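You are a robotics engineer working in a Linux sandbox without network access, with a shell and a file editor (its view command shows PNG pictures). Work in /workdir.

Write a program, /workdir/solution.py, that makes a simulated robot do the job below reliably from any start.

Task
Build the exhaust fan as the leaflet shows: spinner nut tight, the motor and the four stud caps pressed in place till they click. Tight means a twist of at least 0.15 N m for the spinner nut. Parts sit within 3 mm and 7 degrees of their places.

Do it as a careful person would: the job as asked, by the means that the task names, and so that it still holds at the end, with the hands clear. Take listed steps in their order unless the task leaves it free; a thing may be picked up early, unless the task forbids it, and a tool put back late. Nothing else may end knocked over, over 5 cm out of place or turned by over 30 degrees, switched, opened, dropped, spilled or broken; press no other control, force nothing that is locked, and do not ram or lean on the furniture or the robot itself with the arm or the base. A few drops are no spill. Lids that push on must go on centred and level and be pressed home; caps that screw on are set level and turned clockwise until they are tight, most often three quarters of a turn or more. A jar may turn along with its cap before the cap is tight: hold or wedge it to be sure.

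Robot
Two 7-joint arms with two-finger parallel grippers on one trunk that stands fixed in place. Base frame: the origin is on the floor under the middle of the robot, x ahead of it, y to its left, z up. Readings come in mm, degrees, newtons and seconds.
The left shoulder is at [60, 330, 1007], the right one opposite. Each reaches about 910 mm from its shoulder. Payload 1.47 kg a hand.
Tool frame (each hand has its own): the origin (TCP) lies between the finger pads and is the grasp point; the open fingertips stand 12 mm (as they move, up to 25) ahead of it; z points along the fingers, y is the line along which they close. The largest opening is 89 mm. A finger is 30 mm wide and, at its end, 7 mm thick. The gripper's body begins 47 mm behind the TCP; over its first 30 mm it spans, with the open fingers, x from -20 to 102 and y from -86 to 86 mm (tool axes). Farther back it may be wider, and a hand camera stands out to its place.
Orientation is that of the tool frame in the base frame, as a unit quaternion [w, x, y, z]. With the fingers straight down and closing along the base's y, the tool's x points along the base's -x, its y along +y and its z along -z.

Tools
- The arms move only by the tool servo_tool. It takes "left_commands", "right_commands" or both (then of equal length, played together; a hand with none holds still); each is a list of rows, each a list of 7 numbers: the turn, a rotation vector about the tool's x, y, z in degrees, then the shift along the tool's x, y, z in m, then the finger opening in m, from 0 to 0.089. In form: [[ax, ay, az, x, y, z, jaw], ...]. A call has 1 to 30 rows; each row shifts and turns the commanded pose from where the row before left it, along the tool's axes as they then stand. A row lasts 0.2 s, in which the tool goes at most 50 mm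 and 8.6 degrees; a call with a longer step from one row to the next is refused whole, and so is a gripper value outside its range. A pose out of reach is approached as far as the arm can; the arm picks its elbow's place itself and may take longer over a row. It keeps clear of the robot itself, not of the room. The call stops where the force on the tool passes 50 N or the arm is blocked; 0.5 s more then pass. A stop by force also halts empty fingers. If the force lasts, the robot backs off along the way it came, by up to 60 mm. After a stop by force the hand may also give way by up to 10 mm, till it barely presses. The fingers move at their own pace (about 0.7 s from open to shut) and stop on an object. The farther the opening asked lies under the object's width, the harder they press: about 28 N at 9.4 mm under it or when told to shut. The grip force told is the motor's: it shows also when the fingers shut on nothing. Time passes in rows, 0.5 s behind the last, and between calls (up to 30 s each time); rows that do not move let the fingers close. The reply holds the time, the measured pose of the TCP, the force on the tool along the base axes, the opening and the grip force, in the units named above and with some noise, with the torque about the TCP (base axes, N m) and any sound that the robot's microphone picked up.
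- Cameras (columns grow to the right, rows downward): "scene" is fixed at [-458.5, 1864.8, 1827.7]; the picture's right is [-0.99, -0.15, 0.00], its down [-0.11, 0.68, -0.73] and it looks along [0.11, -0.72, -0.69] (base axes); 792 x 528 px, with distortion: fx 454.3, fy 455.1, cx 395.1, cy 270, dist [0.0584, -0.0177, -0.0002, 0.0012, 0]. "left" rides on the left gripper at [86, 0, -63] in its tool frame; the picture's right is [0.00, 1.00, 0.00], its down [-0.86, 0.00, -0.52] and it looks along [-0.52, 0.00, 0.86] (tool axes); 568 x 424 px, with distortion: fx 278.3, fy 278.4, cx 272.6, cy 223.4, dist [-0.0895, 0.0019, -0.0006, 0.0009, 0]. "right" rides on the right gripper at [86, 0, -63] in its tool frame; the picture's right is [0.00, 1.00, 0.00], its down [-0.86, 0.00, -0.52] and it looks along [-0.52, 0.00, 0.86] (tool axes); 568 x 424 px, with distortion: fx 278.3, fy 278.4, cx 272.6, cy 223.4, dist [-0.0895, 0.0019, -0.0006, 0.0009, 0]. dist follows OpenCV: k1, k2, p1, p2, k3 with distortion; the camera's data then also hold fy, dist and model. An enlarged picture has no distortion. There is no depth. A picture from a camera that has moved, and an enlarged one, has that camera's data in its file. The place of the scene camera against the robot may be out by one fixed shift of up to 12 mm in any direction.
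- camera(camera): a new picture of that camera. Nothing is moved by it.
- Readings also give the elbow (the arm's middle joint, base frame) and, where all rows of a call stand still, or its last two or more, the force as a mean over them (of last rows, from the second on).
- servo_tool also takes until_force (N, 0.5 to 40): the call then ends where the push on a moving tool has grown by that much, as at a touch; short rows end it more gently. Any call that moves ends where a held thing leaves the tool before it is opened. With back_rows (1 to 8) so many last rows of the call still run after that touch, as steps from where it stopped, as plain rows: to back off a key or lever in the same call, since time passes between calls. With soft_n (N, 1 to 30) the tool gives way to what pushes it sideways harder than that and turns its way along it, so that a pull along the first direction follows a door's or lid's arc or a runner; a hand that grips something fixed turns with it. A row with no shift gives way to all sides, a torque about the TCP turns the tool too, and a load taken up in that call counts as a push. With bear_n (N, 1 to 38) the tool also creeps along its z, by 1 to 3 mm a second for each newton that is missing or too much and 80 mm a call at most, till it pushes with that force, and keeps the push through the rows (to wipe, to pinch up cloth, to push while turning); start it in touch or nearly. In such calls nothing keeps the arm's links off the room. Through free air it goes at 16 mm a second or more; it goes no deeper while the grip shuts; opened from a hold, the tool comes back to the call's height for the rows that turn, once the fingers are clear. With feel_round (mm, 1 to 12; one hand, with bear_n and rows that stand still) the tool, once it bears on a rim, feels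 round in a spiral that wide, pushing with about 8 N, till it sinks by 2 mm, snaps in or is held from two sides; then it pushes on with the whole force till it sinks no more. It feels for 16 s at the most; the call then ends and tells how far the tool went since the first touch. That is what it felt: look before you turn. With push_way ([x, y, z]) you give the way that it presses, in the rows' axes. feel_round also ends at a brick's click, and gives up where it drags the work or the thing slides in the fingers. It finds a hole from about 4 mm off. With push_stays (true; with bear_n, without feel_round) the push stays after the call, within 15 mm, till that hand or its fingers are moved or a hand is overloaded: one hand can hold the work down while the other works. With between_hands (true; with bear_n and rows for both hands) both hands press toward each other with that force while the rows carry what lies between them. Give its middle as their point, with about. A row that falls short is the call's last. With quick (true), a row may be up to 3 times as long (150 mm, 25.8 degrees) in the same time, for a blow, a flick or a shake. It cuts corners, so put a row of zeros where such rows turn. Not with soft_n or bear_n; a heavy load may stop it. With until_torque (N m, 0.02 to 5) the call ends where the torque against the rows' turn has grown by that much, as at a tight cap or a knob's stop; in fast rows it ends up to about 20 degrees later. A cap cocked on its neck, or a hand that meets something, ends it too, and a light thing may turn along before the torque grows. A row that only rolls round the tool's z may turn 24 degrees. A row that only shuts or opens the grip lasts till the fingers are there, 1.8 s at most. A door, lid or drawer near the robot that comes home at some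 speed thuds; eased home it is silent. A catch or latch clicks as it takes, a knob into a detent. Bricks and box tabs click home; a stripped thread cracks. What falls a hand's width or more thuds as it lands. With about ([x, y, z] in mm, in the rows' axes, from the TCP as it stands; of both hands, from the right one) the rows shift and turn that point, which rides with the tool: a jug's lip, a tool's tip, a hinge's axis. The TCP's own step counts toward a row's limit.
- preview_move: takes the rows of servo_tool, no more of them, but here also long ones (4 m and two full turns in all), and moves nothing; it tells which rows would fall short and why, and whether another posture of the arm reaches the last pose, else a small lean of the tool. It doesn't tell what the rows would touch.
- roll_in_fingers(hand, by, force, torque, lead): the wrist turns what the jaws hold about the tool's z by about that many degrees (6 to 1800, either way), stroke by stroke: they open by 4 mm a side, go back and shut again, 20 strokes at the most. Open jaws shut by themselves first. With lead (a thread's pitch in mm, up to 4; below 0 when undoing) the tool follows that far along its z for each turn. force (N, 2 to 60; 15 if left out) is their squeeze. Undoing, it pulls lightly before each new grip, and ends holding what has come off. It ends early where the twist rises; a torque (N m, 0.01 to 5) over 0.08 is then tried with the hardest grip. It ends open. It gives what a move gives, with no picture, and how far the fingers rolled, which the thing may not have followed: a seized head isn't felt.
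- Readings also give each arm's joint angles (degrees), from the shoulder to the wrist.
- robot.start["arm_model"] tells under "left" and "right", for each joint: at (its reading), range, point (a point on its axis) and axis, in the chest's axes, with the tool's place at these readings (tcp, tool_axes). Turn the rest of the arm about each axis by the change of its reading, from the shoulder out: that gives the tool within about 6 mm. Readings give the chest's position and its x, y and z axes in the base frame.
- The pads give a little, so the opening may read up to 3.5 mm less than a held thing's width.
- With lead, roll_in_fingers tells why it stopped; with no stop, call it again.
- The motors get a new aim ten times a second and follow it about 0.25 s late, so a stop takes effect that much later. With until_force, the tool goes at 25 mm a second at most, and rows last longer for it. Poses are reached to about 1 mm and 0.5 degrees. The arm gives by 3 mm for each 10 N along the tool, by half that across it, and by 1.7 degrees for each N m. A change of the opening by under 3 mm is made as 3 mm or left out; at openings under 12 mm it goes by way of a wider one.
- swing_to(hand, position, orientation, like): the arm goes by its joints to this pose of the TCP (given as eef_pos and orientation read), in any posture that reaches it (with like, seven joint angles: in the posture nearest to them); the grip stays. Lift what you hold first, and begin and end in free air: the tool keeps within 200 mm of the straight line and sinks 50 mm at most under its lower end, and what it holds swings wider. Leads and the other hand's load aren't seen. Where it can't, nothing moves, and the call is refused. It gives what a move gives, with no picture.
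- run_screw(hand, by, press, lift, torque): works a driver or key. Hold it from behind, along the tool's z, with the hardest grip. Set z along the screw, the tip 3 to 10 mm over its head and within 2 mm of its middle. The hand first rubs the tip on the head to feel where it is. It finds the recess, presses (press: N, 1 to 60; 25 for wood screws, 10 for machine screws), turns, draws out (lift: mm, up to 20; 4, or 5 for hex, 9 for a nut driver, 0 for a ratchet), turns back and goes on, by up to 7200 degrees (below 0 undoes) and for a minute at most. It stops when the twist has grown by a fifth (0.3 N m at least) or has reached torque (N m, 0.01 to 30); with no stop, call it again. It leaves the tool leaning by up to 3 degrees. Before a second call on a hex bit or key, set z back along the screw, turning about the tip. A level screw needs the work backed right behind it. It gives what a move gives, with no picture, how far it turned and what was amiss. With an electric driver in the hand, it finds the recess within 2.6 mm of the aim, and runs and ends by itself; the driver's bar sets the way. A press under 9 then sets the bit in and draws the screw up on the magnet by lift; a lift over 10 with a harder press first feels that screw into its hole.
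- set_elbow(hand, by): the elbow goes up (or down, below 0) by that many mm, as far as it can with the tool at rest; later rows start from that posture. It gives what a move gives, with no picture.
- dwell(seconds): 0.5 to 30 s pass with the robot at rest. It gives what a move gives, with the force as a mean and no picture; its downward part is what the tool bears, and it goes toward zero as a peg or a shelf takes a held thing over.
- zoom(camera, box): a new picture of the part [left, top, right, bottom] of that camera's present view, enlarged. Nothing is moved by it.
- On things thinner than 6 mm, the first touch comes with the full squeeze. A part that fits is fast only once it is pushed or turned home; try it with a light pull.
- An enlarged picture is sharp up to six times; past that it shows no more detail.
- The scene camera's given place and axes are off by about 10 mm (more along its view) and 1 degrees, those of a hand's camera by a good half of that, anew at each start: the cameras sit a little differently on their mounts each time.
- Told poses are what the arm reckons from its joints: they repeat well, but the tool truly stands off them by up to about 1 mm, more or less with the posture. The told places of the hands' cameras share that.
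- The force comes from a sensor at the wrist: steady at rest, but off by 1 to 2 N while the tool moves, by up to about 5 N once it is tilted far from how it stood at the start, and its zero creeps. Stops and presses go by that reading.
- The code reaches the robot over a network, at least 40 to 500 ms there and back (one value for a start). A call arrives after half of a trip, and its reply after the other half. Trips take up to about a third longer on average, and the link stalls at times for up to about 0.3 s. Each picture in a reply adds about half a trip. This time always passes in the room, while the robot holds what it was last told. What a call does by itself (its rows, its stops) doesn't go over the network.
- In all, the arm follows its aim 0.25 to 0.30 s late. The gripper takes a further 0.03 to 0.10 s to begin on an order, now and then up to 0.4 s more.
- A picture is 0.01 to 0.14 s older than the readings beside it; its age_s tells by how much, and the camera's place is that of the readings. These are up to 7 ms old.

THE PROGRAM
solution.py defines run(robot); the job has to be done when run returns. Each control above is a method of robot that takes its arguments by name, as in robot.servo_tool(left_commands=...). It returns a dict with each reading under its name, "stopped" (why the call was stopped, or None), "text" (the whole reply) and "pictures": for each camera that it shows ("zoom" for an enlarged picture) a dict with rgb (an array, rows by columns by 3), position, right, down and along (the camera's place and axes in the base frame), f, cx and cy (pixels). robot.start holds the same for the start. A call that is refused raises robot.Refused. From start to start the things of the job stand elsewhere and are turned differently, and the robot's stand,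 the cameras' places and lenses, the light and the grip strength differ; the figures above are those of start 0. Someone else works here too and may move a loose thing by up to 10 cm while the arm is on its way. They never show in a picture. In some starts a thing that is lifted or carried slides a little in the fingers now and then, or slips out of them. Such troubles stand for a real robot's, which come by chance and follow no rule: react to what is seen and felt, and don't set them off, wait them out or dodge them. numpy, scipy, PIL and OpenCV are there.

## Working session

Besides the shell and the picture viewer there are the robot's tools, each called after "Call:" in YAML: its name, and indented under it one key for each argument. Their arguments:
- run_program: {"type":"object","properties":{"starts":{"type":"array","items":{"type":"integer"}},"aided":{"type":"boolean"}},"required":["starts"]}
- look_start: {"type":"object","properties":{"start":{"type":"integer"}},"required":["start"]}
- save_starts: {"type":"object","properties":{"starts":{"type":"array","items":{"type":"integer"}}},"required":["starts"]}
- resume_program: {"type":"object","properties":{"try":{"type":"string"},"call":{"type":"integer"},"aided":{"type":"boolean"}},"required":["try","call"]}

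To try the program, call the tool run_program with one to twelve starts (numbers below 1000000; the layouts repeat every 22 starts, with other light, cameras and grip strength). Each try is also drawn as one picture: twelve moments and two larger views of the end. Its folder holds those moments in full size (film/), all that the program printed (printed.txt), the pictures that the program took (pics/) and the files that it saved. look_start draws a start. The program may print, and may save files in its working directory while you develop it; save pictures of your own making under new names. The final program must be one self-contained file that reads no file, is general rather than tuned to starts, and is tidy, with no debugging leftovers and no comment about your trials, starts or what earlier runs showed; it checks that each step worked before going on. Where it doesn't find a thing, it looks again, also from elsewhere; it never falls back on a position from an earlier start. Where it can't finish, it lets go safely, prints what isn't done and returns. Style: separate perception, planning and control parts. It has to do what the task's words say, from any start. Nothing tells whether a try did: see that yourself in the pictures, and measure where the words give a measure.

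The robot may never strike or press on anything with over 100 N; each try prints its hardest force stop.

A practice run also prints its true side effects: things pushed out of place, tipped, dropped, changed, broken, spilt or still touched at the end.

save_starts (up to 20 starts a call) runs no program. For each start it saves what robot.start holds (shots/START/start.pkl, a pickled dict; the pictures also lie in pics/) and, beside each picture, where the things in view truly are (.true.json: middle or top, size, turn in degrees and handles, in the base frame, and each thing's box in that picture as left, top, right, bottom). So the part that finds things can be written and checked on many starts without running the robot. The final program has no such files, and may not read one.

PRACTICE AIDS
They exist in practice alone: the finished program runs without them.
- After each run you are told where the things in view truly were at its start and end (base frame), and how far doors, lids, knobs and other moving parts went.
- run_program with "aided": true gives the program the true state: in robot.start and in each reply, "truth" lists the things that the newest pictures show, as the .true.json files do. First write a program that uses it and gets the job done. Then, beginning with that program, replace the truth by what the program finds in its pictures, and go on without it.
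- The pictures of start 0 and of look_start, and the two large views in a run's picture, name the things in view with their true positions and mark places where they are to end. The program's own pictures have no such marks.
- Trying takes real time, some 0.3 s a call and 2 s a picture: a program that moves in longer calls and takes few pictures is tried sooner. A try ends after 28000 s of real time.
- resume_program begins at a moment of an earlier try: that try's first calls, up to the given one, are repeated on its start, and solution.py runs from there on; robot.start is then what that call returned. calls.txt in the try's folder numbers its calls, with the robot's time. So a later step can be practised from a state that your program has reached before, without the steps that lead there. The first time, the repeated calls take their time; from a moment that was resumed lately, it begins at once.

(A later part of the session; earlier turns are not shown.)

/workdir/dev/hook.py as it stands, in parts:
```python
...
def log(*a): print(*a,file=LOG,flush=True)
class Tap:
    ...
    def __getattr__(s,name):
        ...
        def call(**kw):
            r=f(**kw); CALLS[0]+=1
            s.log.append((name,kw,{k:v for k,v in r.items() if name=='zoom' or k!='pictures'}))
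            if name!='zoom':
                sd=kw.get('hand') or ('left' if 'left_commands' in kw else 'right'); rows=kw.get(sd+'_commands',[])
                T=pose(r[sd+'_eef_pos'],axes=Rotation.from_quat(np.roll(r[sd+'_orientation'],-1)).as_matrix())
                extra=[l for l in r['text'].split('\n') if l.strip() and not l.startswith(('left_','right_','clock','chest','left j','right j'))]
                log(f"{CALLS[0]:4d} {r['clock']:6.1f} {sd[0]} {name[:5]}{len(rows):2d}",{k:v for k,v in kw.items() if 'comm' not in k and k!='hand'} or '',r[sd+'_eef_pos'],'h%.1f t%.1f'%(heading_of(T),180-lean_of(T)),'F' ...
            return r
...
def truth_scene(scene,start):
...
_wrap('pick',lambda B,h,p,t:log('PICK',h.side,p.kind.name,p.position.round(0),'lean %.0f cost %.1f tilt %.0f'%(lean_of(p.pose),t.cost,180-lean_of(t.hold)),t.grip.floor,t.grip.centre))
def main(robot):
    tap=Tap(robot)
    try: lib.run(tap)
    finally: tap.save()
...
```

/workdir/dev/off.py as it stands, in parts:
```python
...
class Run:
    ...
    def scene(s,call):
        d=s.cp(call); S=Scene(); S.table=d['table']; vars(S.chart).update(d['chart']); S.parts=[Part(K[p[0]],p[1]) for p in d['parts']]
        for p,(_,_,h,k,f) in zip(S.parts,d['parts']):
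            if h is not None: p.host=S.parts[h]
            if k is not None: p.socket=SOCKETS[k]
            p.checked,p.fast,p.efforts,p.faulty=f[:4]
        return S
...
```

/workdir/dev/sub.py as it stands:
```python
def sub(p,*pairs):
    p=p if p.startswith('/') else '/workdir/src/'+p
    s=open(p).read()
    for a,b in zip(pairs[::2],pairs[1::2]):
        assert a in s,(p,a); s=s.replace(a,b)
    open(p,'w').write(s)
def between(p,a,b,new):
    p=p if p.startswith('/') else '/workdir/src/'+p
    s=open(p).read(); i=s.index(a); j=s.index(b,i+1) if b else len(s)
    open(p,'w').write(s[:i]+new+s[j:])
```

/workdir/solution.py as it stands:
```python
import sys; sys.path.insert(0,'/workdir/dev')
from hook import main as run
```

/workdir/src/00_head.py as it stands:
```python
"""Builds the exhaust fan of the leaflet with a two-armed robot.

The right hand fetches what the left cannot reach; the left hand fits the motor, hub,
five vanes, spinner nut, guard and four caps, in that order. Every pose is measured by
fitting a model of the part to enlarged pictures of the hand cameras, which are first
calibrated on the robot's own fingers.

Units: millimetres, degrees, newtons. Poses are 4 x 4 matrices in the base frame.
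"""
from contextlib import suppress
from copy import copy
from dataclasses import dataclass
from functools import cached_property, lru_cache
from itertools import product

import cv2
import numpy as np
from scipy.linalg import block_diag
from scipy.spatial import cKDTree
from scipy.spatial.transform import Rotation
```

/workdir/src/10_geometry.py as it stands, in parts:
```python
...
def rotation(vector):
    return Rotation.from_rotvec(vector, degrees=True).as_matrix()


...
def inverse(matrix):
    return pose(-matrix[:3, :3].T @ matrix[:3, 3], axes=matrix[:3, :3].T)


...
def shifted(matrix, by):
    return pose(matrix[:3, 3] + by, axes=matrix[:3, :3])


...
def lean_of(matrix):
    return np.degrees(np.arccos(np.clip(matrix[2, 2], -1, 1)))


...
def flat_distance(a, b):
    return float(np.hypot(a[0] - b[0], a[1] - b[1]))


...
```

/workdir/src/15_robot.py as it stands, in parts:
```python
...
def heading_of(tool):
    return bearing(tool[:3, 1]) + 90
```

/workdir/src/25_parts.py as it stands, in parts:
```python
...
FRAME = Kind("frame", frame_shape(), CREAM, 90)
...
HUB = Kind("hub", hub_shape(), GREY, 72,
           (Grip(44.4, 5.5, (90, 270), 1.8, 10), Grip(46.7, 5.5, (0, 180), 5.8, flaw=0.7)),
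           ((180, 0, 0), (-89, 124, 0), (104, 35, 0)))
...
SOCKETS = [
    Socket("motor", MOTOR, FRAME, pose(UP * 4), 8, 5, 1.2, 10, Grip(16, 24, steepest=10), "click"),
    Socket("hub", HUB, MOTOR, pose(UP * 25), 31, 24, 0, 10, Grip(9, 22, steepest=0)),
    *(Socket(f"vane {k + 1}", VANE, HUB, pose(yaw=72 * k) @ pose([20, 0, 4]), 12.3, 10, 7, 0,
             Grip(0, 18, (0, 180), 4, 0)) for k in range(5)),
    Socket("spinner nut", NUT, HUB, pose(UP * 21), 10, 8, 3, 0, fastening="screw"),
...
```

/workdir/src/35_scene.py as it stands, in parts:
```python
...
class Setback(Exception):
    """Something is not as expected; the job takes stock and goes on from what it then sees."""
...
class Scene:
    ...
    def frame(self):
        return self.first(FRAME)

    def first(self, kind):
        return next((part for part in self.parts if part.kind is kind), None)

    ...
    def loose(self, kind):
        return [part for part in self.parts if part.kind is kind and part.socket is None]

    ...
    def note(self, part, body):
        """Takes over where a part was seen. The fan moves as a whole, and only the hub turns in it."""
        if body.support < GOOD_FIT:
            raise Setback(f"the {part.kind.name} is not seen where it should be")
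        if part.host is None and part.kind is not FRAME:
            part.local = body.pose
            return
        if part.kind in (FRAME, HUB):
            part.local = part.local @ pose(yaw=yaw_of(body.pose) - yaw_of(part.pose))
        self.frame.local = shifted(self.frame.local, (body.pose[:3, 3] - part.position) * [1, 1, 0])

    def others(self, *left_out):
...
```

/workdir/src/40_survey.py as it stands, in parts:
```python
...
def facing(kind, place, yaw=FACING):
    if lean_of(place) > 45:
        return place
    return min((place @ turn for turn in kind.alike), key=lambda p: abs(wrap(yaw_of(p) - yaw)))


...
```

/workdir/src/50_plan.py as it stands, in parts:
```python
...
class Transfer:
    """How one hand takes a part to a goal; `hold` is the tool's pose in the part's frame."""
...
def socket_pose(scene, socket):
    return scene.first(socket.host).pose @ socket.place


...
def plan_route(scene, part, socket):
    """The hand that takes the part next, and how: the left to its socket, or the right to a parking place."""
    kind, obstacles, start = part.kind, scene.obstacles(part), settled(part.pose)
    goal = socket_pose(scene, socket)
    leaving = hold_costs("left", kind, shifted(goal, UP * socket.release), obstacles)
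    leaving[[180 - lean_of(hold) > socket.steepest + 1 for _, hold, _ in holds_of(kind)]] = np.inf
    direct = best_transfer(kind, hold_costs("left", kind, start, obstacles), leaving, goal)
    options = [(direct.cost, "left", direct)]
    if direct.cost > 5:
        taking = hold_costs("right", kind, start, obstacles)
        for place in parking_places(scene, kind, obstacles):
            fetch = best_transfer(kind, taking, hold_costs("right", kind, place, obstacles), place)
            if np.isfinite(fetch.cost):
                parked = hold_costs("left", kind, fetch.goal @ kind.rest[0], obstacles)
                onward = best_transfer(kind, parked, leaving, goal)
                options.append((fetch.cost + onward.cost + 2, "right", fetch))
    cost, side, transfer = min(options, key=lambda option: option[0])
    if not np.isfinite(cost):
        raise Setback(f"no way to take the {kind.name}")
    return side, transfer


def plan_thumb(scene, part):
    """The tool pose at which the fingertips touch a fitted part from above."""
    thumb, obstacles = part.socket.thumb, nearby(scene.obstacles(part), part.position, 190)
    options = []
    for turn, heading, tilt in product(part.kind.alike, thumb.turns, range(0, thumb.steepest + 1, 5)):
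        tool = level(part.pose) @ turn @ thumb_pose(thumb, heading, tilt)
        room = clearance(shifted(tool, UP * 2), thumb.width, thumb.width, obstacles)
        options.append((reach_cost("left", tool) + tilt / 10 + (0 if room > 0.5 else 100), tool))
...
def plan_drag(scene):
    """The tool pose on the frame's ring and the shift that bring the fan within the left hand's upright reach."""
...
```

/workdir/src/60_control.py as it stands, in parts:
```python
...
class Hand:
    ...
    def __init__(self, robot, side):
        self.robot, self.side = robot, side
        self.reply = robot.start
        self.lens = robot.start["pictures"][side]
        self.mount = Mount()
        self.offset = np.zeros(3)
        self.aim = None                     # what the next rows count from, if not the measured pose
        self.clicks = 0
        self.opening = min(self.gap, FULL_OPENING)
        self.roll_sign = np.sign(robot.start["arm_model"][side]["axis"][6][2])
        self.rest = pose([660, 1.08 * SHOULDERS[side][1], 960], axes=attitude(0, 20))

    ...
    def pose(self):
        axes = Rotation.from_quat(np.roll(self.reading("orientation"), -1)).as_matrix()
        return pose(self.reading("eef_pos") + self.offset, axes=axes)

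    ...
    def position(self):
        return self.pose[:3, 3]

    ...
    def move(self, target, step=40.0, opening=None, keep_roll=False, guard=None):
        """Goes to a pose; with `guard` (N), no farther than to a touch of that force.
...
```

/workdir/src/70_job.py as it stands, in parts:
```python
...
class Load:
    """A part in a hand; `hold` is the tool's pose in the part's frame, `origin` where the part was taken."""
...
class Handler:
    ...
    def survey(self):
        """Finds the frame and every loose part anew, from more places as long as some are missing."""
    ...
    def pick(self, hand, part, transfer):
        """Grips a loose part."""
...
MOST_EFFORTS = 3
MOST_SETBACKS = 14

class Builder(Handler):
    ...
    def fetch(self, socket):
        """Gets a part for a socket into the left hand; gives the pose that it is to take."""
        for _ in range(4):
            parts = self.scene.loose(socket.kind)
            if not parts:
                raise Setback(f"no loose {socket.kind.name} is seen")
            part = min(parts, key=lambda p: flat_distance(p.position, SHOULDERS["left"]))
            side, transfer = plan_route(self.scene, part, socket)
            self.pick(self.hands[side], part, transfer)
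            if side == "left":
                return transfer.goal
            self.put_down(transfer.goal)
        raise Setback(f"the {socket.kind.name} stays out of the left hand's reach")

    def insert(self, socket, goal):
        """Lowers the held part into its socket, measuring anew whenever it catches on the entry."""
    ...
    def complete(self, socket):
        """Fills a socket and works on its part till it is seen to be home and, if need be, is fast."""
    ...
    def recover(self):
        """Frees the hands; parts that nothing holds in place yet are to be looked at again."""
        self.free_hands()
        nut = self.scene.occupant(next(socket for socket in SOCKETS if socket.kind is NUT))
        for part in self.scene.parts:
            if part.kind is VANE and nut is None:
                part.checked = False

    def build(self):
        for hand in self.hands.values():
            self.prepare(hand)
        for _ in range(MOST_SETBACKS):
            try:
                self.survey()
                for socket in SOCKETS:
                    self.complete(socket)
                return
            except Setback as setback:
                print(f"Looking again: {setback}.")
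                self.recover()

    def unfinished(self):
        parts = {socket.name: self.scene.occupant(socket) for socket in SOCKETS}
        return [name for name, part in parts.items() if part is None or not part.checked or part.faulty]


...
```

```bash
cd /workdir; cat runs/016_start0/solution.py | head -30; grep -n "held vane" -B8 -A14 runs/016_start0/log.txt | sed -n 24,75p | cut -c1-190
```

```text
import sys; sys.path.insert(0,'/workdir/dev')
from hook import *
def run(robot):
    B=restore(robot,'/workdir/runs/015_start0/cp_vane3.pkl'); tap=B.left.robot
    for p in B.scene.parts:
        if p.socket: p.local=pose(p.socket.place[:3,3],yaw_of(p.local))
    B.scene.frame.local=level(B.scene.frame.local)
    try:
        for k in SOCKETS[4:7]:
            if k.name!='vane 3': checkpoint(B,k.name.replace(' ',''))
            part,hold,goal=B.fetch(k)
            print(k.name,'height',B.insert(part,hold,k,goal))
            B.let_go(B.left,part)
            off=B.inspect(part); print(off.round(1))
            if k.thumb and (k.clicks or off[2]>1.5):
                print(B.press_home(part,(25,40) if k.clicks else (10,)))
                print(B.inspect(part).round(1))
        checkpoint(B,'nut')
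        k=SOCKETS[7]; part,hold,goal=B.fetch(k); print(k.name,'height',B.insert(part,hold,k,goal)); checkpoint(B,'nuton')
    finally: tap.save()
27- 211  368.2 l servo 2  [675.5, 134.6, 843.1] h56.6 t0.3 F [0.1, -0.1, -0.1] M [0.0, 0.02, 0.01] g 10.9 
28:       SEE held vane 0.86 [680.19, 144.06, 808.23] yaw 56.0 lean 2.1 d [-0.1, 0.1, -0.1, -0.6, -2.0, -0.6]
29-       SEE fit_host hub 0.61 [700.43, 105.77, 769.31] yaw -88.1 lean 0.1 d [-0.2, 0.2, 0.2, 0.1, 0.1, -0.5]
30- 214  372.3 l servo 5  [708.8, 112.3, 834.3] h56.6 t1.6 F [0.2, -0.2, -0.2] M [0.02, 0.05, 0.01] g 10.9 
31- 215  373.6 l servo 2  [707.8, 112.2, 826.7] h56.6 t2.1 F [0.0, -0.1, 0.0] M [0.01, 0.0, 0.0] g 10.9 
32- 216  375.1 l servo 2  [707.7, 112.8, 822.2] h56.3 t2.4 F [0.0, -0.1, 0.0] M [0.01, 0.02, 0.0] g 10.9 
33- 217  376.6 l servo 3 {'until_force': 6} [708.2, 111.8, 815.9] h56.3 t2.4 F [-0.2, 0.7, 1.6] M [0.03, 0.06, 0.0] g 10.9 
34- 218  377.9 l servo 1  [708.4, 111.6, 815.9] h56.3 t2.4 F [-0.1, -0.1, 2.7] M [-0.02, -0.02, 0.01] g 22.8 
35- 219  379.2 l servo 2  [707.7, 112.2, 835.3] h56.3 t2.4 F [0.1, 0.3, 0.1] M [-0.06, 0.03, 0.01] g 22.8 
36- 220  380.6 l servo 2  [708.4, 111.7, 862.6] h56.3 t2.4 F [-0.5, 0.7, -0.7] M [-0.1, -0.07, 0.02] g 22.8 
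37- 221  383.5 l servo10  [713.4, 120.1, 863.1] h-17.5 t0.3 F [0.3, -0.3, -0.1] M [0.03, 0.04, 0.01] g 88.4 
38- 222  384.8 l servo 1  [714.0, 120.0, 854.5] h-17.9 t0.3 F [0.0, 0.0, -0.2] M [-0.01, 0.01, 0.01] g 88.4 
39-       SEE fit_host frame 0.85 [700.54, 105.71, 740.11] yaw -87.1 lean 0.2 d [0.1, -0.1, -0.0, -0.2, 0.1, -0.0]
40-       SEE fit_host hub 0.58 [699.62, 105.89, 769.24] yaw -90.1 lean 0.1 d [-0.9, 0.2, 0.1, 0.1, 0.0, -2.0]
41-       SEE fit_seated vane 0.87 [711.97, 121.71, 772.98] yaw 53.4 lean 4.0 d [0.6, -0.3, -0.2, -0.8, 3.9, -0.5]
42- 224  387.8 l servo 1  [714.1, 120.0, 854.6] h-17.9 t0.3 F [0.1, 0.0, -0.1] M [-0.01, 0.02, 0.01] g 88.4 
--
47-       SEE standing vane 0.88 [647.12, -177.03, 744.14] yaw -98.9 lean 2.9 d [0.4, -0.7, 0.1, 2.4, 1.7, 0.1]
48- 229  397.9 r servo 3  [647.3, -167.7, 793.7] h81.1 t0.2 F [0.3, -0.1, 0.7] M [0.0, 0.04, 0.0] g 22.8 
49-       SEE closely vane 0.90 [647.21, -176.79, 744.14] yaw -99.0 lean 3.1 d [0.1, 0.2, -0.0, 0.2, 0.1, -0.1]
50- 231  400.5 r servo 5 {'until_force': 8} [647.9, -168.5, 771.1] h81.1 t0.2 F [-0.1, 0.0, 0.6] M [0.0, 0.0, 0.0] g 22.4 
51- 232  402.1 r servo 1  [647.8, -168.4, 771.4] h81.1 t0.2 F [-0.4, 0.0, 0.8] M [0.01, 0.01, 0.0] g 10.9 
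52- 233  404.2 r servo 6  [647.4, -167.5, 831.8] h81.1 t0.2 F [0.5, 0.0, 0.2] M [-0.01, 0.07, -0.01] g 10.4 
53- 234  407.3 r servo11  [568.0, 23.4, 829.3] h0.2 t3.1 F [0.3, -0.1, 0.5] M [0.01, 0.02, -0.01] g 10.4 
54- 235  409.3 r servo 5  [568.9, 24.4, 782.9] h0.4 t2.8 F [0.2, -0.1, 0.5] M [0.0, 0.03, -0.01] g 10.4 
55:       SEE held vane 0.74 [560.23, 23.8, 756.09] yaw -178.5 lean 2.3 d [0.2, -0.4, 0.7, -1.6, 1.6, 1.2]
56- 237  412.1 r servo 5 {'until_force': 10} [569.1, 24.2, 767.0] h-1.3 t0.5 F [0.3, 0.5, 3.4] M [0.11, 0.12, -0.06] g 10.4 
57- 238  413.4 r servo 1  [567.9, 23.7, 765.5] h-1.3 t0.4 F [0.1, -0.3, 1.0] M [0.03, 0.01, 0.0] g 22.8 
58- 239  415.0 r servo 3  [567.9, 23.6, 797.5] h-1.3 t0.4 F [0.0, -0.2, 0.3] M [0.0, -0.01, -0.01] g 22.8 
59- 240  416.6 r servo 3  [567.9, 24.1, 870.8] h-1.3 t0.4 F [0.0, -0.3, 0.3] M [0.03, 0.01, -0.01] g 22.8 
60- 241  419.8 r servo11  [659.4, -355.4, 961.6] h0.2 t20.0 F [0.0, 0.1, 0.2] M [0.01, 0.01, -0.01] g 22.8 
61- 242  422.9 l servo10  [551.1, -5.4, 869.1] h1.6 t21.3 F [0.2, -0.3, 0.0] M [0.04, 0.02, 0.02] g 70.4 
62- 243  424.3 l servo 2  [553.5, -5.6, 830.7] h1.7 t20.9 F [0.2, 0.0, 0.5] M [-0.02, 0.01, 0.0] g 70.4 
63-       SEE standing vane 0.80 [558.52, 25.21, 742.49] yaw 178.9 lean 20.9 d [-2.5, 1.3, -0.4, -0.2, 0.2, -1.0]
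64- 245  426.5 l servo 3  [559.1, 9.1, 790.4] h0.4 t20.9 F [0.1, -0.3, 0.1] M [0.04, 0.0, 0.01] g 22.4 
65-       SEE closely vane 0.84 [558.23, 25.39, 742.52] yaw 178.7 lean 20.9 d [-0.3, 0.2, 0.0, 0.0, -0.0, -0.2]
66- 247  428.7 l servo 3 {'until_force': 8} [561.7, 13.0, 778.0] h0.4 t20.9 F [0.3, 0.0, 0.1] M [-0.01, 0.03, 0.02] g 22.4 
67- 248  430.3 l servo 1  [561.2, 13.2, 777.7] h0.5 t20.9 F [0.3, -0.1, 0.1] M [0.01, 0.02, 0.01] g 10.4 
68- 249  432.8 l servo 8  [561.5, 12.8, 855.9] h0.5 t20.9 F [0.3, 0.0, 0.0] M [-0.01, 0.02, 0.02] g 10.4 
69- 250  435.8 l servo10  [663.5, 90.7, 855.4] h-53.7 t0.4 F [-0.3, -0.3, 0.4] M [0.01, -0.03, 0.01] g 10.4 
70- 251  437.1 l servo 2  [664.3, 91.5, 842.4] h-54.1 t0.3 F [0.0, -0.2, 0.1] M [0.01, 0.01, 0.02] g 10.4 
71:       SEE held vane 0.81 [658.22, 100.56, 807.38] yaw 125.9 lean 1.0 d [0.4, 0.4, 0.4, 0.5, -0.8, 0.1]
72-       SEE fit_host hub 0.60 [700.61, 105.49, 769.45] yaw -90.2 lean 0.1 d [1.0, -0.4, 0.3, 0.0, 0.1, -0.1]
73- 254  440.9 l servo 4  [695.9, 113.4, 835.0] h-54.1 t0.8 F [-0.1, 0.1, -0.2] M [-0.02, 0.0, 0.01] g 10.4 
74- 255  442.4 l servo 3  [695.2, 112.7, 827.4] h-54.5 t0.9 F [-0.3, 0.0, -0.1] M [-0.01, -0.03, 0.01] g 10.4 
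75- 256  443.9 l servo 2  [695.4, 113.1, 822.7] h-54.0 t0.9 F [-0.1, -0.8, 0.2] M [0.1, 0.02, 0.0] g 10.4 
76- 257  445.4 l servo 3 {'until_force': 6} [695.6, 113.5, 816.3] h-54.5 t0.9 F [0.0, -0.4, 0.1] M [0.01, -0.03, 0.02] g 10.4 
77- 258  446.7 l servo 1  [695.6, 113.7, 816.2] h-54.4 t0.9 F [-0.1, -0.1, 0.2] M [0.0, 0.0, 0.01] g 22.8 
78- 259  448.0 l servo 2  [695.6, 113.0, 835.8] h-54.5 t0.9 F [-0.6, -0.4, -0.1] M [0.05, -0.07, 0.01] g 22.8 
79- 260  449.5 l servo 2  [696.3, 113.3, 862.2] h-54.4 t0.9 F [0.3, -0.3, 0.5] M [0.03, 0.07, 0.0] g 22.8 
80- 261  451.6 l servo 5  [691.0, 120.0, 861.5] h-18.3 t0.5 F [-0.1, -0.4, 0.1] M [0.03, 0.01, 0.0] g 88.4 
81- 262  452.8 l servo 1  [692.4, 119.9, 855.4] h-18.4 t0.3 F [0.1, 0.0, 0.2] M [-0.01, 0.02, 0.01] g 88.4 
```

```bash
cd /workdir; python - <<'E'
import sys; sys.path.insert(0,'dev')
from sub import *
sub('25_parts.py','12.3, 10, 7, 0,','12.3, 10, 8, 0,')
sub('50_plan.py','''    cost, side, transfer = min(options, key=lambda option: option[0])
    if not np.isfinite(cost):
        raise Setback(f"no way to take the {kind.name}")
    return side, transfer
''','''    cost, side, transfer = min(options, key=lambda option: option[0])
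    return (side, transfer) if np.isfinite(cost) else None


def choose_part(scene, socket):
    """The nearest loose part that can be brought to a socket, with its route."""
    parts = sorted(scene.loose(socket.kind), key=lambda part: flat_distance(part.position, SHOULDERS["left"]))
    for part in parts:
        route = plan_route(scene, part, socket)
        if route:
            return part, *route
    raise Setback(f"no way to take the {socket.kind.name}" if parts else f"no loose {socket.kind.name} is seen")
''')
between('70_job.py','''            parts = self.scene.loose(socket.kind)''','''            self.pick(self.hands[side], part, transfer)''','''            part, side, transfer = choose_part(self.scene, socket)
''')
sub('60_control.py','''        self.aim = None
        orientation = np.roll''','''        x, y, z = self.position
        if abs(y) > abs(SHOULDERS[self.side][1]):
            self.move(pose([max(x, 400), 0.75 * SHOULDERS[self.side][1], z], axes=self.pose[:3, :3]), keep_roll=True)
        self.aim = None
        orientation = np.roll''')
sub('35_scene.py','''        self.frame.local = shifted(self.frame.local, (body.pose[:3, 3] - part.position) * [1, 1, 0])
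''','''        self.frame.local = shifted(self.frame.local, (body.pose[:3, 3] - part.position) * [1, 1, part.kind is FRAME])
        self.table = self.frame.position[2]
''')
E
cat > dev/tp.py <<'E'
"""dev: offline plan check over the layouts"""
import os; os.chdir('/tmp'); import sys; sys.path.insert(0,'/workdir/dev')
from hook import *
for s in map(int,sys.argv[1:] or range(22)):
    t=time.time(); S=Scene(); truth_scene(S,s); out=[]
    for p in S.parts: p.local=facing(p.kind,p.local)
    d=plan_drag(S)
    if d: S.frame.local=shifted(S.frame.local,d[1]); C=S.chart.CELLS; 
    for k in SOCKETS:
        txt=''
        for _ in range(3):
            try: part,side,tr=choose_part(S,k)
            except Setback as e: txt+='FAIL'; part=S.loose(k.kind)[0]; tr=Transfer(0,goal=socket_pose(S,k)); break
            txt+='%s%.0f/%.0f'%(side[0],tr.cost,180-lean_of(tr.hold))
            if side=='left': break
            part.local=tr.goal@k.kind.rest[0]
        host=S.first(k.host); part.local=inverse(host.pose)@tr.goal; part.host,part.socket=host,k
        if k.kind is HUB: part.local=part.local@pose(yaw=np.random.uniform(-36,36))
        out.append(txt)
    print(s,'drag %.0f'%(np.linalg.norm(d[1]) if d else 0),' '.join(out),'%.0fs'%(time.time()-t),flush=True)
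E
python dev/tp.py
```

```text
0 drag 0 r2/20l2/0 r1/10l0/0 l4/0 r1/0l4/0 r1/0l4/0 r1/0l3/0 r2/15l3/0 r0/0l0/0 l0/0 l3/25 l2/15 l1/0 l1/0 5s
1 drag 0 r2/25l2/0 r2/15l0/5 l4/0 r1/0l5/0 r1/0l5/0 r3/15l3/0 r1/0l3/0 r0/0l1/0 l0/5 l3/25 l3/20 l1/0 l1/0 4s
2 drag 40 r2/15l2/0 r1/10l0/0 l5/0 r1/0l5/0 r1/0l4/0 r1/0l3/0 r1/0l3/0 r0/0l1/0 l0/5 l4/30 l3/15 l1/0 l1/0 5s
3 drag 0 r2/20l2/0 r1/10l0/5 l6/0 r1/0l5/0 r1/0l4/0 r2/15l3/0 r1/0l3/0 r0/0l1/0 l0/5 l4/30 l3/15 l1/0 l1/0 5s
4 drag 0 r2/25l2/0 r2/15l0/0 l4/0 l4/0 l6/0 r4/15l3/0 r1/0l3/0 r0/0l0/0 l0/5 l3/25 l3/15 l1/0 l1/0 3s
5 drag 28 r2/20l2/0 r1/10l0/0 l5/0 r1/0l4/0 r1/0l4/0 r3/10l3/0 r2/0l3/0 r0/0l0/0 l0/0 l3/25 l3/15 l1/0 l1/0 7s
6 drag 23 r3/30l2/0 r2/15l0/0 l4/0 l5/0 l5/0 r1/0l3/0 r4/30l3/0 r0/0l0/0 l0/0 l3/20 l3/20 l1/0 l1/0 3s
7 drag 34 r2/25l2/0 r2/15l0/0 r1/0l4/0 r1/0l4/0 r1/0l4/0 r3/15l3/0 r1/0l3/0 r0/0l0/0 l0/0 l3/25 l2/15 l1/0 l1/0 7s
8 drag 0 r3/35l2/0 r2/20l0/0 l3/0 l6/0 r2/5l4/0 r1/0l3/0 r5/30l3/0 r0/5l0/0 l0/5 l3/25 l3/15 l1/0 l1/0 4s
9 drag 21 r2/20l2/0 r1/10l0/0 l4/0 l6/0 r1/0l4/0 r2/15l3/0 r1/0l3/0 r0/0l0/0 l0/0 l3/25 l2/15 l1/0 l1/0 4s
10 drag 40 r2/20l2/0 r1/10l0/0 r1/0l4/0 r1/0l4/0 r1/0l4/0 r1/0l3/0 r2/10l3/0 r0/0l0/0 l0/5 l4/25 l3/20 l1/0 l1/0 5s
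11 drag 35 r2/15l2/0 r1/10l0/0 l4/0 r1/0l4/0 r1/0l4/0 r1/0l3/0 r1/0l3/0 r0/0l0/0 l0/0 l3/20 l3/20 l1/0 l1/0 6s
12 drag 0 r2/25l2/0 r2/15l0/0 l3/0 l4/0 l5/0 r3/15l3/0 r1/0l3/0 r0/0l0/0 l0/0 l3/20 l2/15 l1/0 l1/0 3s
13 drag 16 r2/15l2/0 r1/10l0/0 l5/0 r1/0l4/0 r1/0l4/0 r1/5l3/0 r1/0l3/0 r0/0l0/0 l0/0 l3/25 l2/10 l1/0 l1/0 6s
14 drag 32 r2/25l2/0 r2/15l0/0 l4/0 r1/0l4/0 r1/0l4/0 r3/15l3/0 r1/0l3/0 r0/0l0/0 l0/0 l3/25 l3/20 l1/0 l1/0 4s
15 drag 40 r2/20l2/0 r1/10l0/0 l6/0 r1/0l4/0 r1/0l4/0 r1/0l3/0 r2/15l3/0 r0/0l0/0 l0/0 l3/25 l3/15 l1/0 l1/0 6s
16 drag 42 r2/15l2/0 r1/10l0/5 r1/0l5/0 r1/0l5/0 r1/0l4/0 r1/0l3/0 r1/0l3/0 r0/0l1/0 l0/5 l4/30 l2/15 l1/0 l1/0 8s
17 drag 28 r1/10l2/0 r1/10l0/0 r1/0l4/0 r1/0l4/0 r1/0l4/0 r2/0l3/0 r2/0l3/0 r0/0l0/0 l0/0 l3/25 l2/10 l1/0 l1/0 8s
18 drag 40 r2/15l2/0 r1/10l0/0 l5/0 r1/0l4/0 r1/0l3/0 r1/0l3/0 r1/0l3/0 r0/0l0/0 l0/0 l3/25 l2/10 l1/0 l1/0 7s
19 drag 0 r2/20l2/0 r1/10l0/0 l4/0 l7/0 r1/0l3/0 r2/15l3/0 r1/0l3/0 r0/0l0/0 l0/0 l3/25 l3/15 l1/0 l1/0 5s
20 drag 0 r2/20l2/0 r1/10l0/0 l5/0 r1/0l4/0 r1/0l4/0 r2/10l3/0 r1/0l3/0 r0/0l0/0 l0/5 l4/25 l3/15 l1/0 l1/0 7s
21 drag 0 r2/15l2/5 r1/10l0/5 l5/0 r1/0l5/0 r1/0l5/0 r1/0l4/0 r1/0l3/0 r0/0l1/0 l0/5 l4/30 l3/20 l1/0 l1/0 5s
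```

```bash
cd /workdir; python - <<'E'
import sys; sys.path.insert(0,'dev')
from sub import *
between('70_job.py','''        for _ in range(MOST_SETBACKS):''','''    def unfinished''','''        setbacks = Counter()
        while max(setbacks.values(), default=0) < MOST_SETBACKS:
            try:
                self.survey()
                for socket in SOCKETS:
                    self.complete(socket)
                return
            except Setback as setback:
                print(f"Looking again: {setback}.")
                setbacks[len(self.unfinished())] += 1
                self.recover()

''')
sub('70_job.py','MOST_SETBACKS = 14','MOST_SETBACKS = 5           # at any one step')
sub('00_head.py','from contextlib','from collections import Counter\nfrom contextlib')
sub('/workdir/dev/hook.py',"def main(robot):","""_check=Load.check
def check(self):
    f=sys._getframe(1)
    if f.f_code.co_name=='insert':
        v=f.f_locals; h=self.hand; e=rotation(-UP*heading_of(h.pose))@(h.position-v['home'][:3,3]+v['nudge'])
        log('INSERT',v['socket'].name,'in' if e[2]<v['socket'].caught else 'MISS','ahead %.2f left %.2f up %.1f'%tuple(e),'heading %.0f'%heading_of(h.pose))
    _check(self)
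Load.check=check
def main(robot):""")
sub('/workdir/dev/hook.py',"not l.startswith(('left_','right_','clock','chest','left j','right j'))","not l.startswith(('left_','right_','clock','chest','left j','right j','stops so far'))")
E
```

```text
(no output)
```

Call:
run_program:
  starts: [1,2,3]

```text
start 1: the program ran to its end; ended at 972 s after 598 calls; force stops 0; side effects: none; picture: runs/025_start1/film.png
truly, at the start (base frame, mm): exhaust fan frame middle [717.0, 116.0, 762.0], turned -101.0 degrees; blade hub middle [799.0, -199.0, 755.0], turned -91.0 degrees; orange fan vane middle [608.0, -101.0, 753.0], turned -91.0 degrees; orange fan vane middle [607.0, -201.0, 753.0], turned -91.0 degrees; orange fan vane middle [670.0, -102.0, 753.0], turned -91.0 degrees; orange fan vane middle [669.0, -202.0, 753.0], turned -91.0 degrees; orange fan vane middle [732.0, -102.0, 753.0], turned -91.0 degrees; wire guard middle [722.0, 375.0, 776.0], turned -90.0 degrees; square motor middle [800.0, -93.0, 772.0], turned -91.0 degrees; spinner nut middle [731.0, -199.0, 753.0], turned -91.0 degrees; stud cap middle [590.0, 450.0, 751.0], turned -90.0 degrees; stud cap middle [590.0, 400.0, 751.0], turned -90.0 degrees; stud cap middle [590.0, 350.0, 751.0], turned -90.0 degrees; stud cap middle [590.0, 300.0, 751.0], turned -90.0 degrees
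truly, at the end (base frame, mm): exhaust fan frame middle [717.0, 117.0, 762.0], turned -101.0 degrees; blade hub middle [716.0, 117.0, 780.0], turned -108.0 degrees; orange fan vane middle [704.0, 76.0, 782.0], turned -107.0 degrees; orange fan vane middle [751.0, 142.0, 782.0], turned 37.0 degrees; orange fan vane middle [751.0, 92.0, 782.0], turned -35.0 degrees; orange fan vane middle [673.0, 116.0, 782.0], turned -179.0 degrees; orange fan vane middle [703.0, 158.0, 782.0], turned 108.0 degrees; wire guard middle [717.0, 116.0, 798.0], turned -101.0 degrees; square motor middle [717.0, 117.0, 772.0], turned -101.0 degrees; spinner nut middle [717.0, 117.0, 800.0], turned -60.0 degrees; stud cap middle [655.0, 207.0, 776.0], turned -146.0 degrees; stud cap middle [807.0, 178.0, 776.0], turned -84.0 degrees; stud cap middle [778.0, 27.0, 776.0], turned -132.0 degrees; stud cap middle [627.0, 56.0, 776.0], turned -104.0 degrees; guard tray middle [690.0, 375.0, 746.0], turned -90.0 degrees; vane tray middle [707.0, -150.0, 747.0], turned -91.0 degrees
Looking again: the stud cap is not seen where it should be.
The fan is built.

start 2: the program ran to its end; ended at 1111 s after 651 calls; force stops 0; side effects: none; picture: runs/025_start2/film.png
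truly, at the start (base frame, mm): exhaust fan frame middle [740.0, 67.0, 762.0], turned -82.0 degrees; blade hub middle [777.0, -252.0, 755.0], turned -93.0 degrees; orange fan vane middle [591.0, -145.0, 753.0], turned -93.0 degrees; orange fan vane middle [585.0, -245.0, 753.0], turned -93.0 degrees; orange fan vane middle [653.0, -148.0, 753.0], turned -93.0 degrees; orange fan vane middle [647.0, -248.0, 753.0], turned -93.0 degrees; orange fan vane middle [715.0, -152.0, 753.0], turned -93.0 degrees; wire guard middle [736.0, 326.0, 776.0], turned -88.0 degrees; square motor middle [783.0, -146.0, 772.0], turned -93.0 degrees; spinner nut middle [709.0, -248.0, 753.0], turned -93.0 degrees; stud cap middle [602.0, 397.0, 751.0], turned -88.0 degrees; stud cap middle [603.0, 347.0, 751.0], turned -88.0 degrees; stud cap middle [605.0, 297.0, 751.0], turned -88.0 degrees; stud cap middle [606.0, 247.0, 751.0], turned -88.0 degrees; guard tray middle [704.0, 325.0, 746.0], turned -88.0 degrees
truly, at the end (base frame, mm): exhaust fan frame middle [704.0, 83.0, 762.0], turned -82.0 degrees; blade hub middle [704.0, 82.0, 780.0], turned -80.0 degrees; orange fan vane middle [711.0, 40.0, 782.0], turned -80.0 degrees; orange fan vane middle [722.0, 121.0, 782.0], turned 64.0 degrees; orange fan vane middle [746.0, 76.0, 782.0], turned -8.0 degrees; orange fan vane middle [666.0, 62.0, 782.0], turned -152.0 degrees; orange fan vane middle [673.0, 112.0, 782.0], turned 136.0 degrees; wire guard middle [704.0, 83.0, 798.0], turned -82.0 degrees; square motor middle [704.0, 83.0, 772.0], turned -82.0 degrees; spinner nut middle [704.0, 83.0, 800.0], turned -80.0 degrees; stud cap middle [769.0, 169.0, 776.0], turned -76.0 degrees; stud cap middle [790.0, 17.0, 776.0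], turned -132.0 degrees; stud cap middle [617.0, 149.0, 776.0], turned -116.0 degrees; stud cap middle [638.0, -4.0, 776.0], turned -36.0 degrees; guard tray middle [704.0, 325.0, 746.0], turned -88.0 degrees; vane tray middle [687.0, -199.0, 747.0], turned -93.0 degrees
Looking again: the motor is not seen where it should be.
The fan is built.

start 3: the program ran to its end; ended at 973 s after 569 calls; force stops 0; side effects: none; picture: runs/025_start3/film.png
truly, at the start (base frame, mm): exhaust fan frame middle [704.0, 83.0, 762.0], turned -88.0 degrees; blade hub middle [796.0, -255.0, 755.0], turned -93.0 degrees; orange fan vane middle [609.0, -148.0, 753.0], turned -93.0 degrees; orange fan vane middle [604.0, -248.0, 753.0], turned -93.0 degrees; orange fan vane middle [671.0, -151.0, 753.0], turned -93.0 degrees; orange fan vane middle [666.0, -251.0, 753.0], turned -93.0 degrees; orange fan vane middle [733.0, -155.0, 753.0], turned -93.0 degrees; wire guard middle [722.0, 325.0, 776.0], turned -90.0 degrees; square motor middle [801.0, -149.0, 772.0], turned -93.0 degrees; spinner nut middle [728.0, -251.0, 753.0], turned -93.0 degrees; stud cap middle [590.0, 400.0, 751.0], turned -90.0 degrees; stud cap middle [590.0, 350.0, 751.0], turned -90.0 degrees; stud cap middle [590.0, 300.0, 751.0], turned -90.0 degrees; stud cap middle [590.0, 250.0, 751.0], turned -90.0 degrees
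truly, at the end (base frame, mm): exhaust fan frame middle [705.0, 84.0, 762.0], turned -88.0 degrees; blade hub middle [705.0, 84.0, 780.0], turned -98.0 degrees; orange fan vane middle [699.0, 41.0, 782.0], turned -97.0 degrees; orange fan vane middle [734.0, 115.0, 782.0], turned 46.0 degrees; orange fan vane middle [743.0, 65.0, 782.0], turned -25.0 degrees; orange fan vane middle [662.0, 76.0, 782.0], turned -169.0 degrees; orange fan vane middle [684.0, 122.0, 782.0], turned 119.0 degrees; wire guard middle [706.0, 84.0, 798.0], turned -88.0 degrees; square motor middle [705.0, 84.0, 772.0], turned -88.0 degrees; spinner nut middle [705.0, 84.0, 800.0], turned -80.0 degrees; stud cap middle [625.0, 158.0, 776.0], turned -121.0 degrees; stud cap middle [784.0, 10.0, 776.0], turned -149.0 degrees; stud cap middle [779.0, 163.0, 776.0], turned -55.0 degrees; stud cap middle [630.0, 4.0, 776.0], turned -51.0 degrees; guard tray middle [690.0, 325.0, 746.0], turned -90.0 degrees; vane tray middle [707.0, -202.0, 747.0], turned -93.0 degrees
The fan is built.
```

```bash
cd /workdir; cat > dev/st.py <<'E'
"""dev: one-screen summary of runs"""
import sys,glob,re
for d in sorted(sum([glob.glob(f'/workdir/runs/{a}*') for a in sys.argv[1:]],[])):
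    out=[]; n=0; low=[]
    for l in open(d+'/log.txt'):
        if l[:4].strip().isdigit():
            n=int(l[:4])
            m=re.search(r"'until_force': (\d\d)",l)
            if 'heard' in l: out.append('[%s%s]'%(re.search(r'heard: ([^|]*)',l).group(1).strip()[:24],' '+m.group(1) if m else ''))
            if 'passed its limit' in l or 'blocked' in l: out.append(f'!!STOP@{n}')
            if 'leav' in l or 'left the' in l: out.append(f'!!LEFT@{n}')
            if ' roll_' in l and 'N m' in l: out.append('{'+','.join(re.findall(r'([\d.]+) N m',l))+'}')
        elif l.startswith('CHECKPOINT'): out.append('\n  '*(l.split()[1] in('survey','spinner','motor') or 'vane 1' in l)+'| '+''.join(l.split()[1:-1]).replace('stud','').replace('spinner','')+'@'+l.split()[-1])
        elif l.startswith('INSERT'): out.append('ok' if ' in ' in l else 'MISS')
        elif l.startswith('INSPECTED'): out.append(l.split()[-1])
        elif l.startswith('PICK'): out.append(l.split()[1][0].upper())
        elif l.startswith('SETBACK') and 'in complete' in l or 'SETBACK in survey' in l: out.append(f'<<{n} '+l.split(' ',3)[3].strip()+'>>')
        elif l.startswith('SURVEYED') and '[]' not in l: out.append(l[l.index('missing'):].strip())
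        elif ' SEE ' in l and 'nothing' not in l:
            w=l.split(); s=float(w[3])
            if s<0.62: low.append(f'{w[1][:8]}.{w[2]}@{n}:{s}')
    print(d.split('/')[-1],' '.join(out)); print('   low:',' '.join(low[:14]),len(low))
E
python dev/st.py 025; grep -h INSERT runs/025*/log.txt | sed 's/vane [0-9]/vane/; s/stud cap [0-9]/cap/' | sort | cut -c8- | awk '{printf "%s%s", $0, (NR%2?"\t\t":"\n")}'; grep -h " roll_" runs/025_start1/log.txt | cut -c1-420
```

```text
025_start1 
  | survey@18 
  | motor@52 R L ok 1.4 [snap 25] 0.4 | hub@101 R L MISS ok 0.4 
  | vane1@151 L ok -0.4 | vane2@175 R L ok -0.2 | vane3@216 R L ok -0.1 | vane4@256 R L ok 0.3 | vane5@298 R L ok 0.2 
  | nut@339 R L MISS ok 6.2 -0.7 | guard@404 L ok -0.2 | cap1@427 L ok 0.9 [snap 25] -0.2 | cap2@462 L <<467 the stud cap is not seen where it should be>> 
  | survey@471 | cap2@492 L ok 1.1 [snap 25] 0.0 | cap3@527 L ok 1.2 [snap 25] 0.1 | cap4@562 L ok 1.4 [snap 25] 0.1
   low: fit_host.hub@203:0.61 fit_host.hub@402:0.59 held.cap@438:0.6 closely.cap@467:0.08 held.cap@503:0.56 5
025_start2 
  | survey@17 
  | motor@50 R L <<84 the motor is not seen where it should be>> 
  | survey@88 
  | motor@133 L ok 1.0 [snap 25] -0.3 | hub@166 R L ok -0.8 
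  | vane1@205 L ok 4.1 -0.7 | vane2@240 R L ok 5.2 -0.3 | vane3@291 R L ok 4.4 -0.3 | vane4@345 R L ok 0.4 | vane5@386 R L ok 0.0 
  | nut@431 R L ok 6.8 0.5 | guard@485 L ok 0.0 | cap1@507 L ok 0.8 [snap 25] -0.4 | cap2@543 L ok 0.8 [snap 25] -0.2 | cap3@579 L ok 1.4 [snap 25] 0.1 | cap4@614 L ok 1.1 [snap 25] -0.2
   low: closely.motor@84:0.14 fit_host.hub@267:0.6 fit_host.hub@321:0.61 fit_host.hub@468:0.55 fit_host.hub@483:0.6 5
025_start3 
  | survey@18 
  | motor@53 R L ok 1.1 [snap 25] -0.2 | hub@101 R L ok -0.8 
  | vane1@140 L MISS ok 3.3 -0.5 | vane2@185 R L ok -0.3 | vane3@225 R L ok -0.5 | vane4@266 R L ok 0.1 | vane5@308 R L ok 0.5 
  | nut@348 R L ok 5.8 0.7 | guard@403 L ok -0.5 | cap1@425 L ok 1.1 [snap 25] -0.5 | cap2@460 L ok 0.8 [snap 25] -0.2 | cap3@496 L ok 1.3 [snap 25] 0.2 | cap4@532 L ok 1.2 [snap 25] -0.1
   low: fit_host.hub@212:0.6 held.cap@543:0.6 2
cap in ahead -0.00 left 0.01 up 7.5 heading 19		cap in ahead -0.12 left 0.11 up 6.9 heading 19
cap in ahead -0.15 left -0.43 up 9.0 heading -28		cap in ahead -0.22 left -0.13 up 8.8 heading 37
cap in ahead -0.26 left -0.64 up 9.3 heading 32		cap in ahead -0.35 left -0.07 up 7.5 heading -41
cap in ahead -0.38 left 0.01 up 8.5 heading 38		cap in ahead -0.74 left -0.09 up 6.8 heading -43
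cap in ahead -1.09 left -0.32 up 7.5 heading 31		cap in ahead 0.04 left -0.24 up 7.5 heading -41
cap in ahead 0.09 left 0.19 up 8.5 heading -37		cap in ahead 0.18 left 0.32 up 9.2 heading -22
guard in ahead 0.17 left -0.08 up 1.4 heading -11		guard in ahead 0.20 left 0.27 up -0.6 heading -7
guard in ahead 0.70 left -0.19 up 0.2 heading -13		hub MISS ahead -0.43 left 0.15 up 29.5 heading -47
hub in ahead -0.12 left -0.11 up -0.2 heading -46		hub in ahead -0.23 left 0.25 up -0.3 heading -64
hub in ahead -0.28 left 0.16 up -0.3 heading -34		motor in ahead 0.06 left -0.12 up 1.3 heading -11
motor in ahead 0.32 left -0.04 up 1.2 heading 2		motor in ahead 0.34 left 0.24 up 1.6 heading 8
spinner nut MISS ahead 0.21 left 0.16 up 8.8 heading -17		spinner nut in ahead -0.34 left 0.04 up 6.8 heading -9
spinner nut in ahead -0.63 left 0.06 up 6.3 heading -23		spinner nut in ahead -0.69 left -0.07 up 6.5 heading -31
vane MISS ahead -0.13 left 0.09 up 10.8 heading -88		vane in ahead -0.05 left -0.13 up 7.7 heading 50
vane in ahead -0.11 left 0.09 up 7.9 heading -81		vane in ahead -0.13 left -0.83 up 8.3 heading -68
vane in ahead -0.14 left -0.68 up 7.9 heading 268		vane in ahead -0.29 left -0.26 up 8.1 heading -8
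vane in ahead -0.45 left -0.39 up 7.8 heading -44		vane in ahead -0.57 left -0.51 up 7.8 heading 260
vane in ahead 0.02 left -0.01 up 7.7 heading -23		vane in ahead 0.08 left 0.21 up 7.8 heading 28
vane in ahead 0.14 left 0.04 up 7.3 heading 43		vane in ahead 0.32 left 0.21 up 7.6 heading 11
vane in ahead 0.34 left -0.43 up 8.3 heading 241		vane in ahead 0.45 left -0.07 up 7.2 heading -29
vane in ahead 0.59 left 0.26 up 8.3 heading 3		vane in ahead 0.64 left -0.36 up 7.6 heading -60
 396  611.7 l roll_ 0 {'by': 720, 'force': 20, 'torque': 0.22, 'lead': 1.0} [717.0, 115.2, 825.9] h251.5 t0.8 F [0.1, -0.3, -0.4] M [0.06, 0.02, 0.0] g 41.2 fingers rolled: 720.0 | strokes: 5
 397  661.9 l roll_ 0 {'by': 720, 'force': 20, 'torque': 0.22, 'lead': 1.0} [716.8, 115.4, 823.9] h251.5 t0.8 F [0.0, -0.2, -0.1] M [0.03, 0.01, 0.01] g 41.2 fingers rolled: 720.0 | strokes: 5
 398  719.0 l roll_ 0 {'by': 720, 'force': 20, 'torque': 0.22, 'lead': 1.0} [717.1, 116.3, 823.1] h15.6 t0.5 F [-0.1, -0.3, -0.3] M [0.05, 0.0, 0.0] g 41.2 fingers rolled: 646.0 | strokes: 6 | stopped: the twist at the wrist rose to the torque asked for
```

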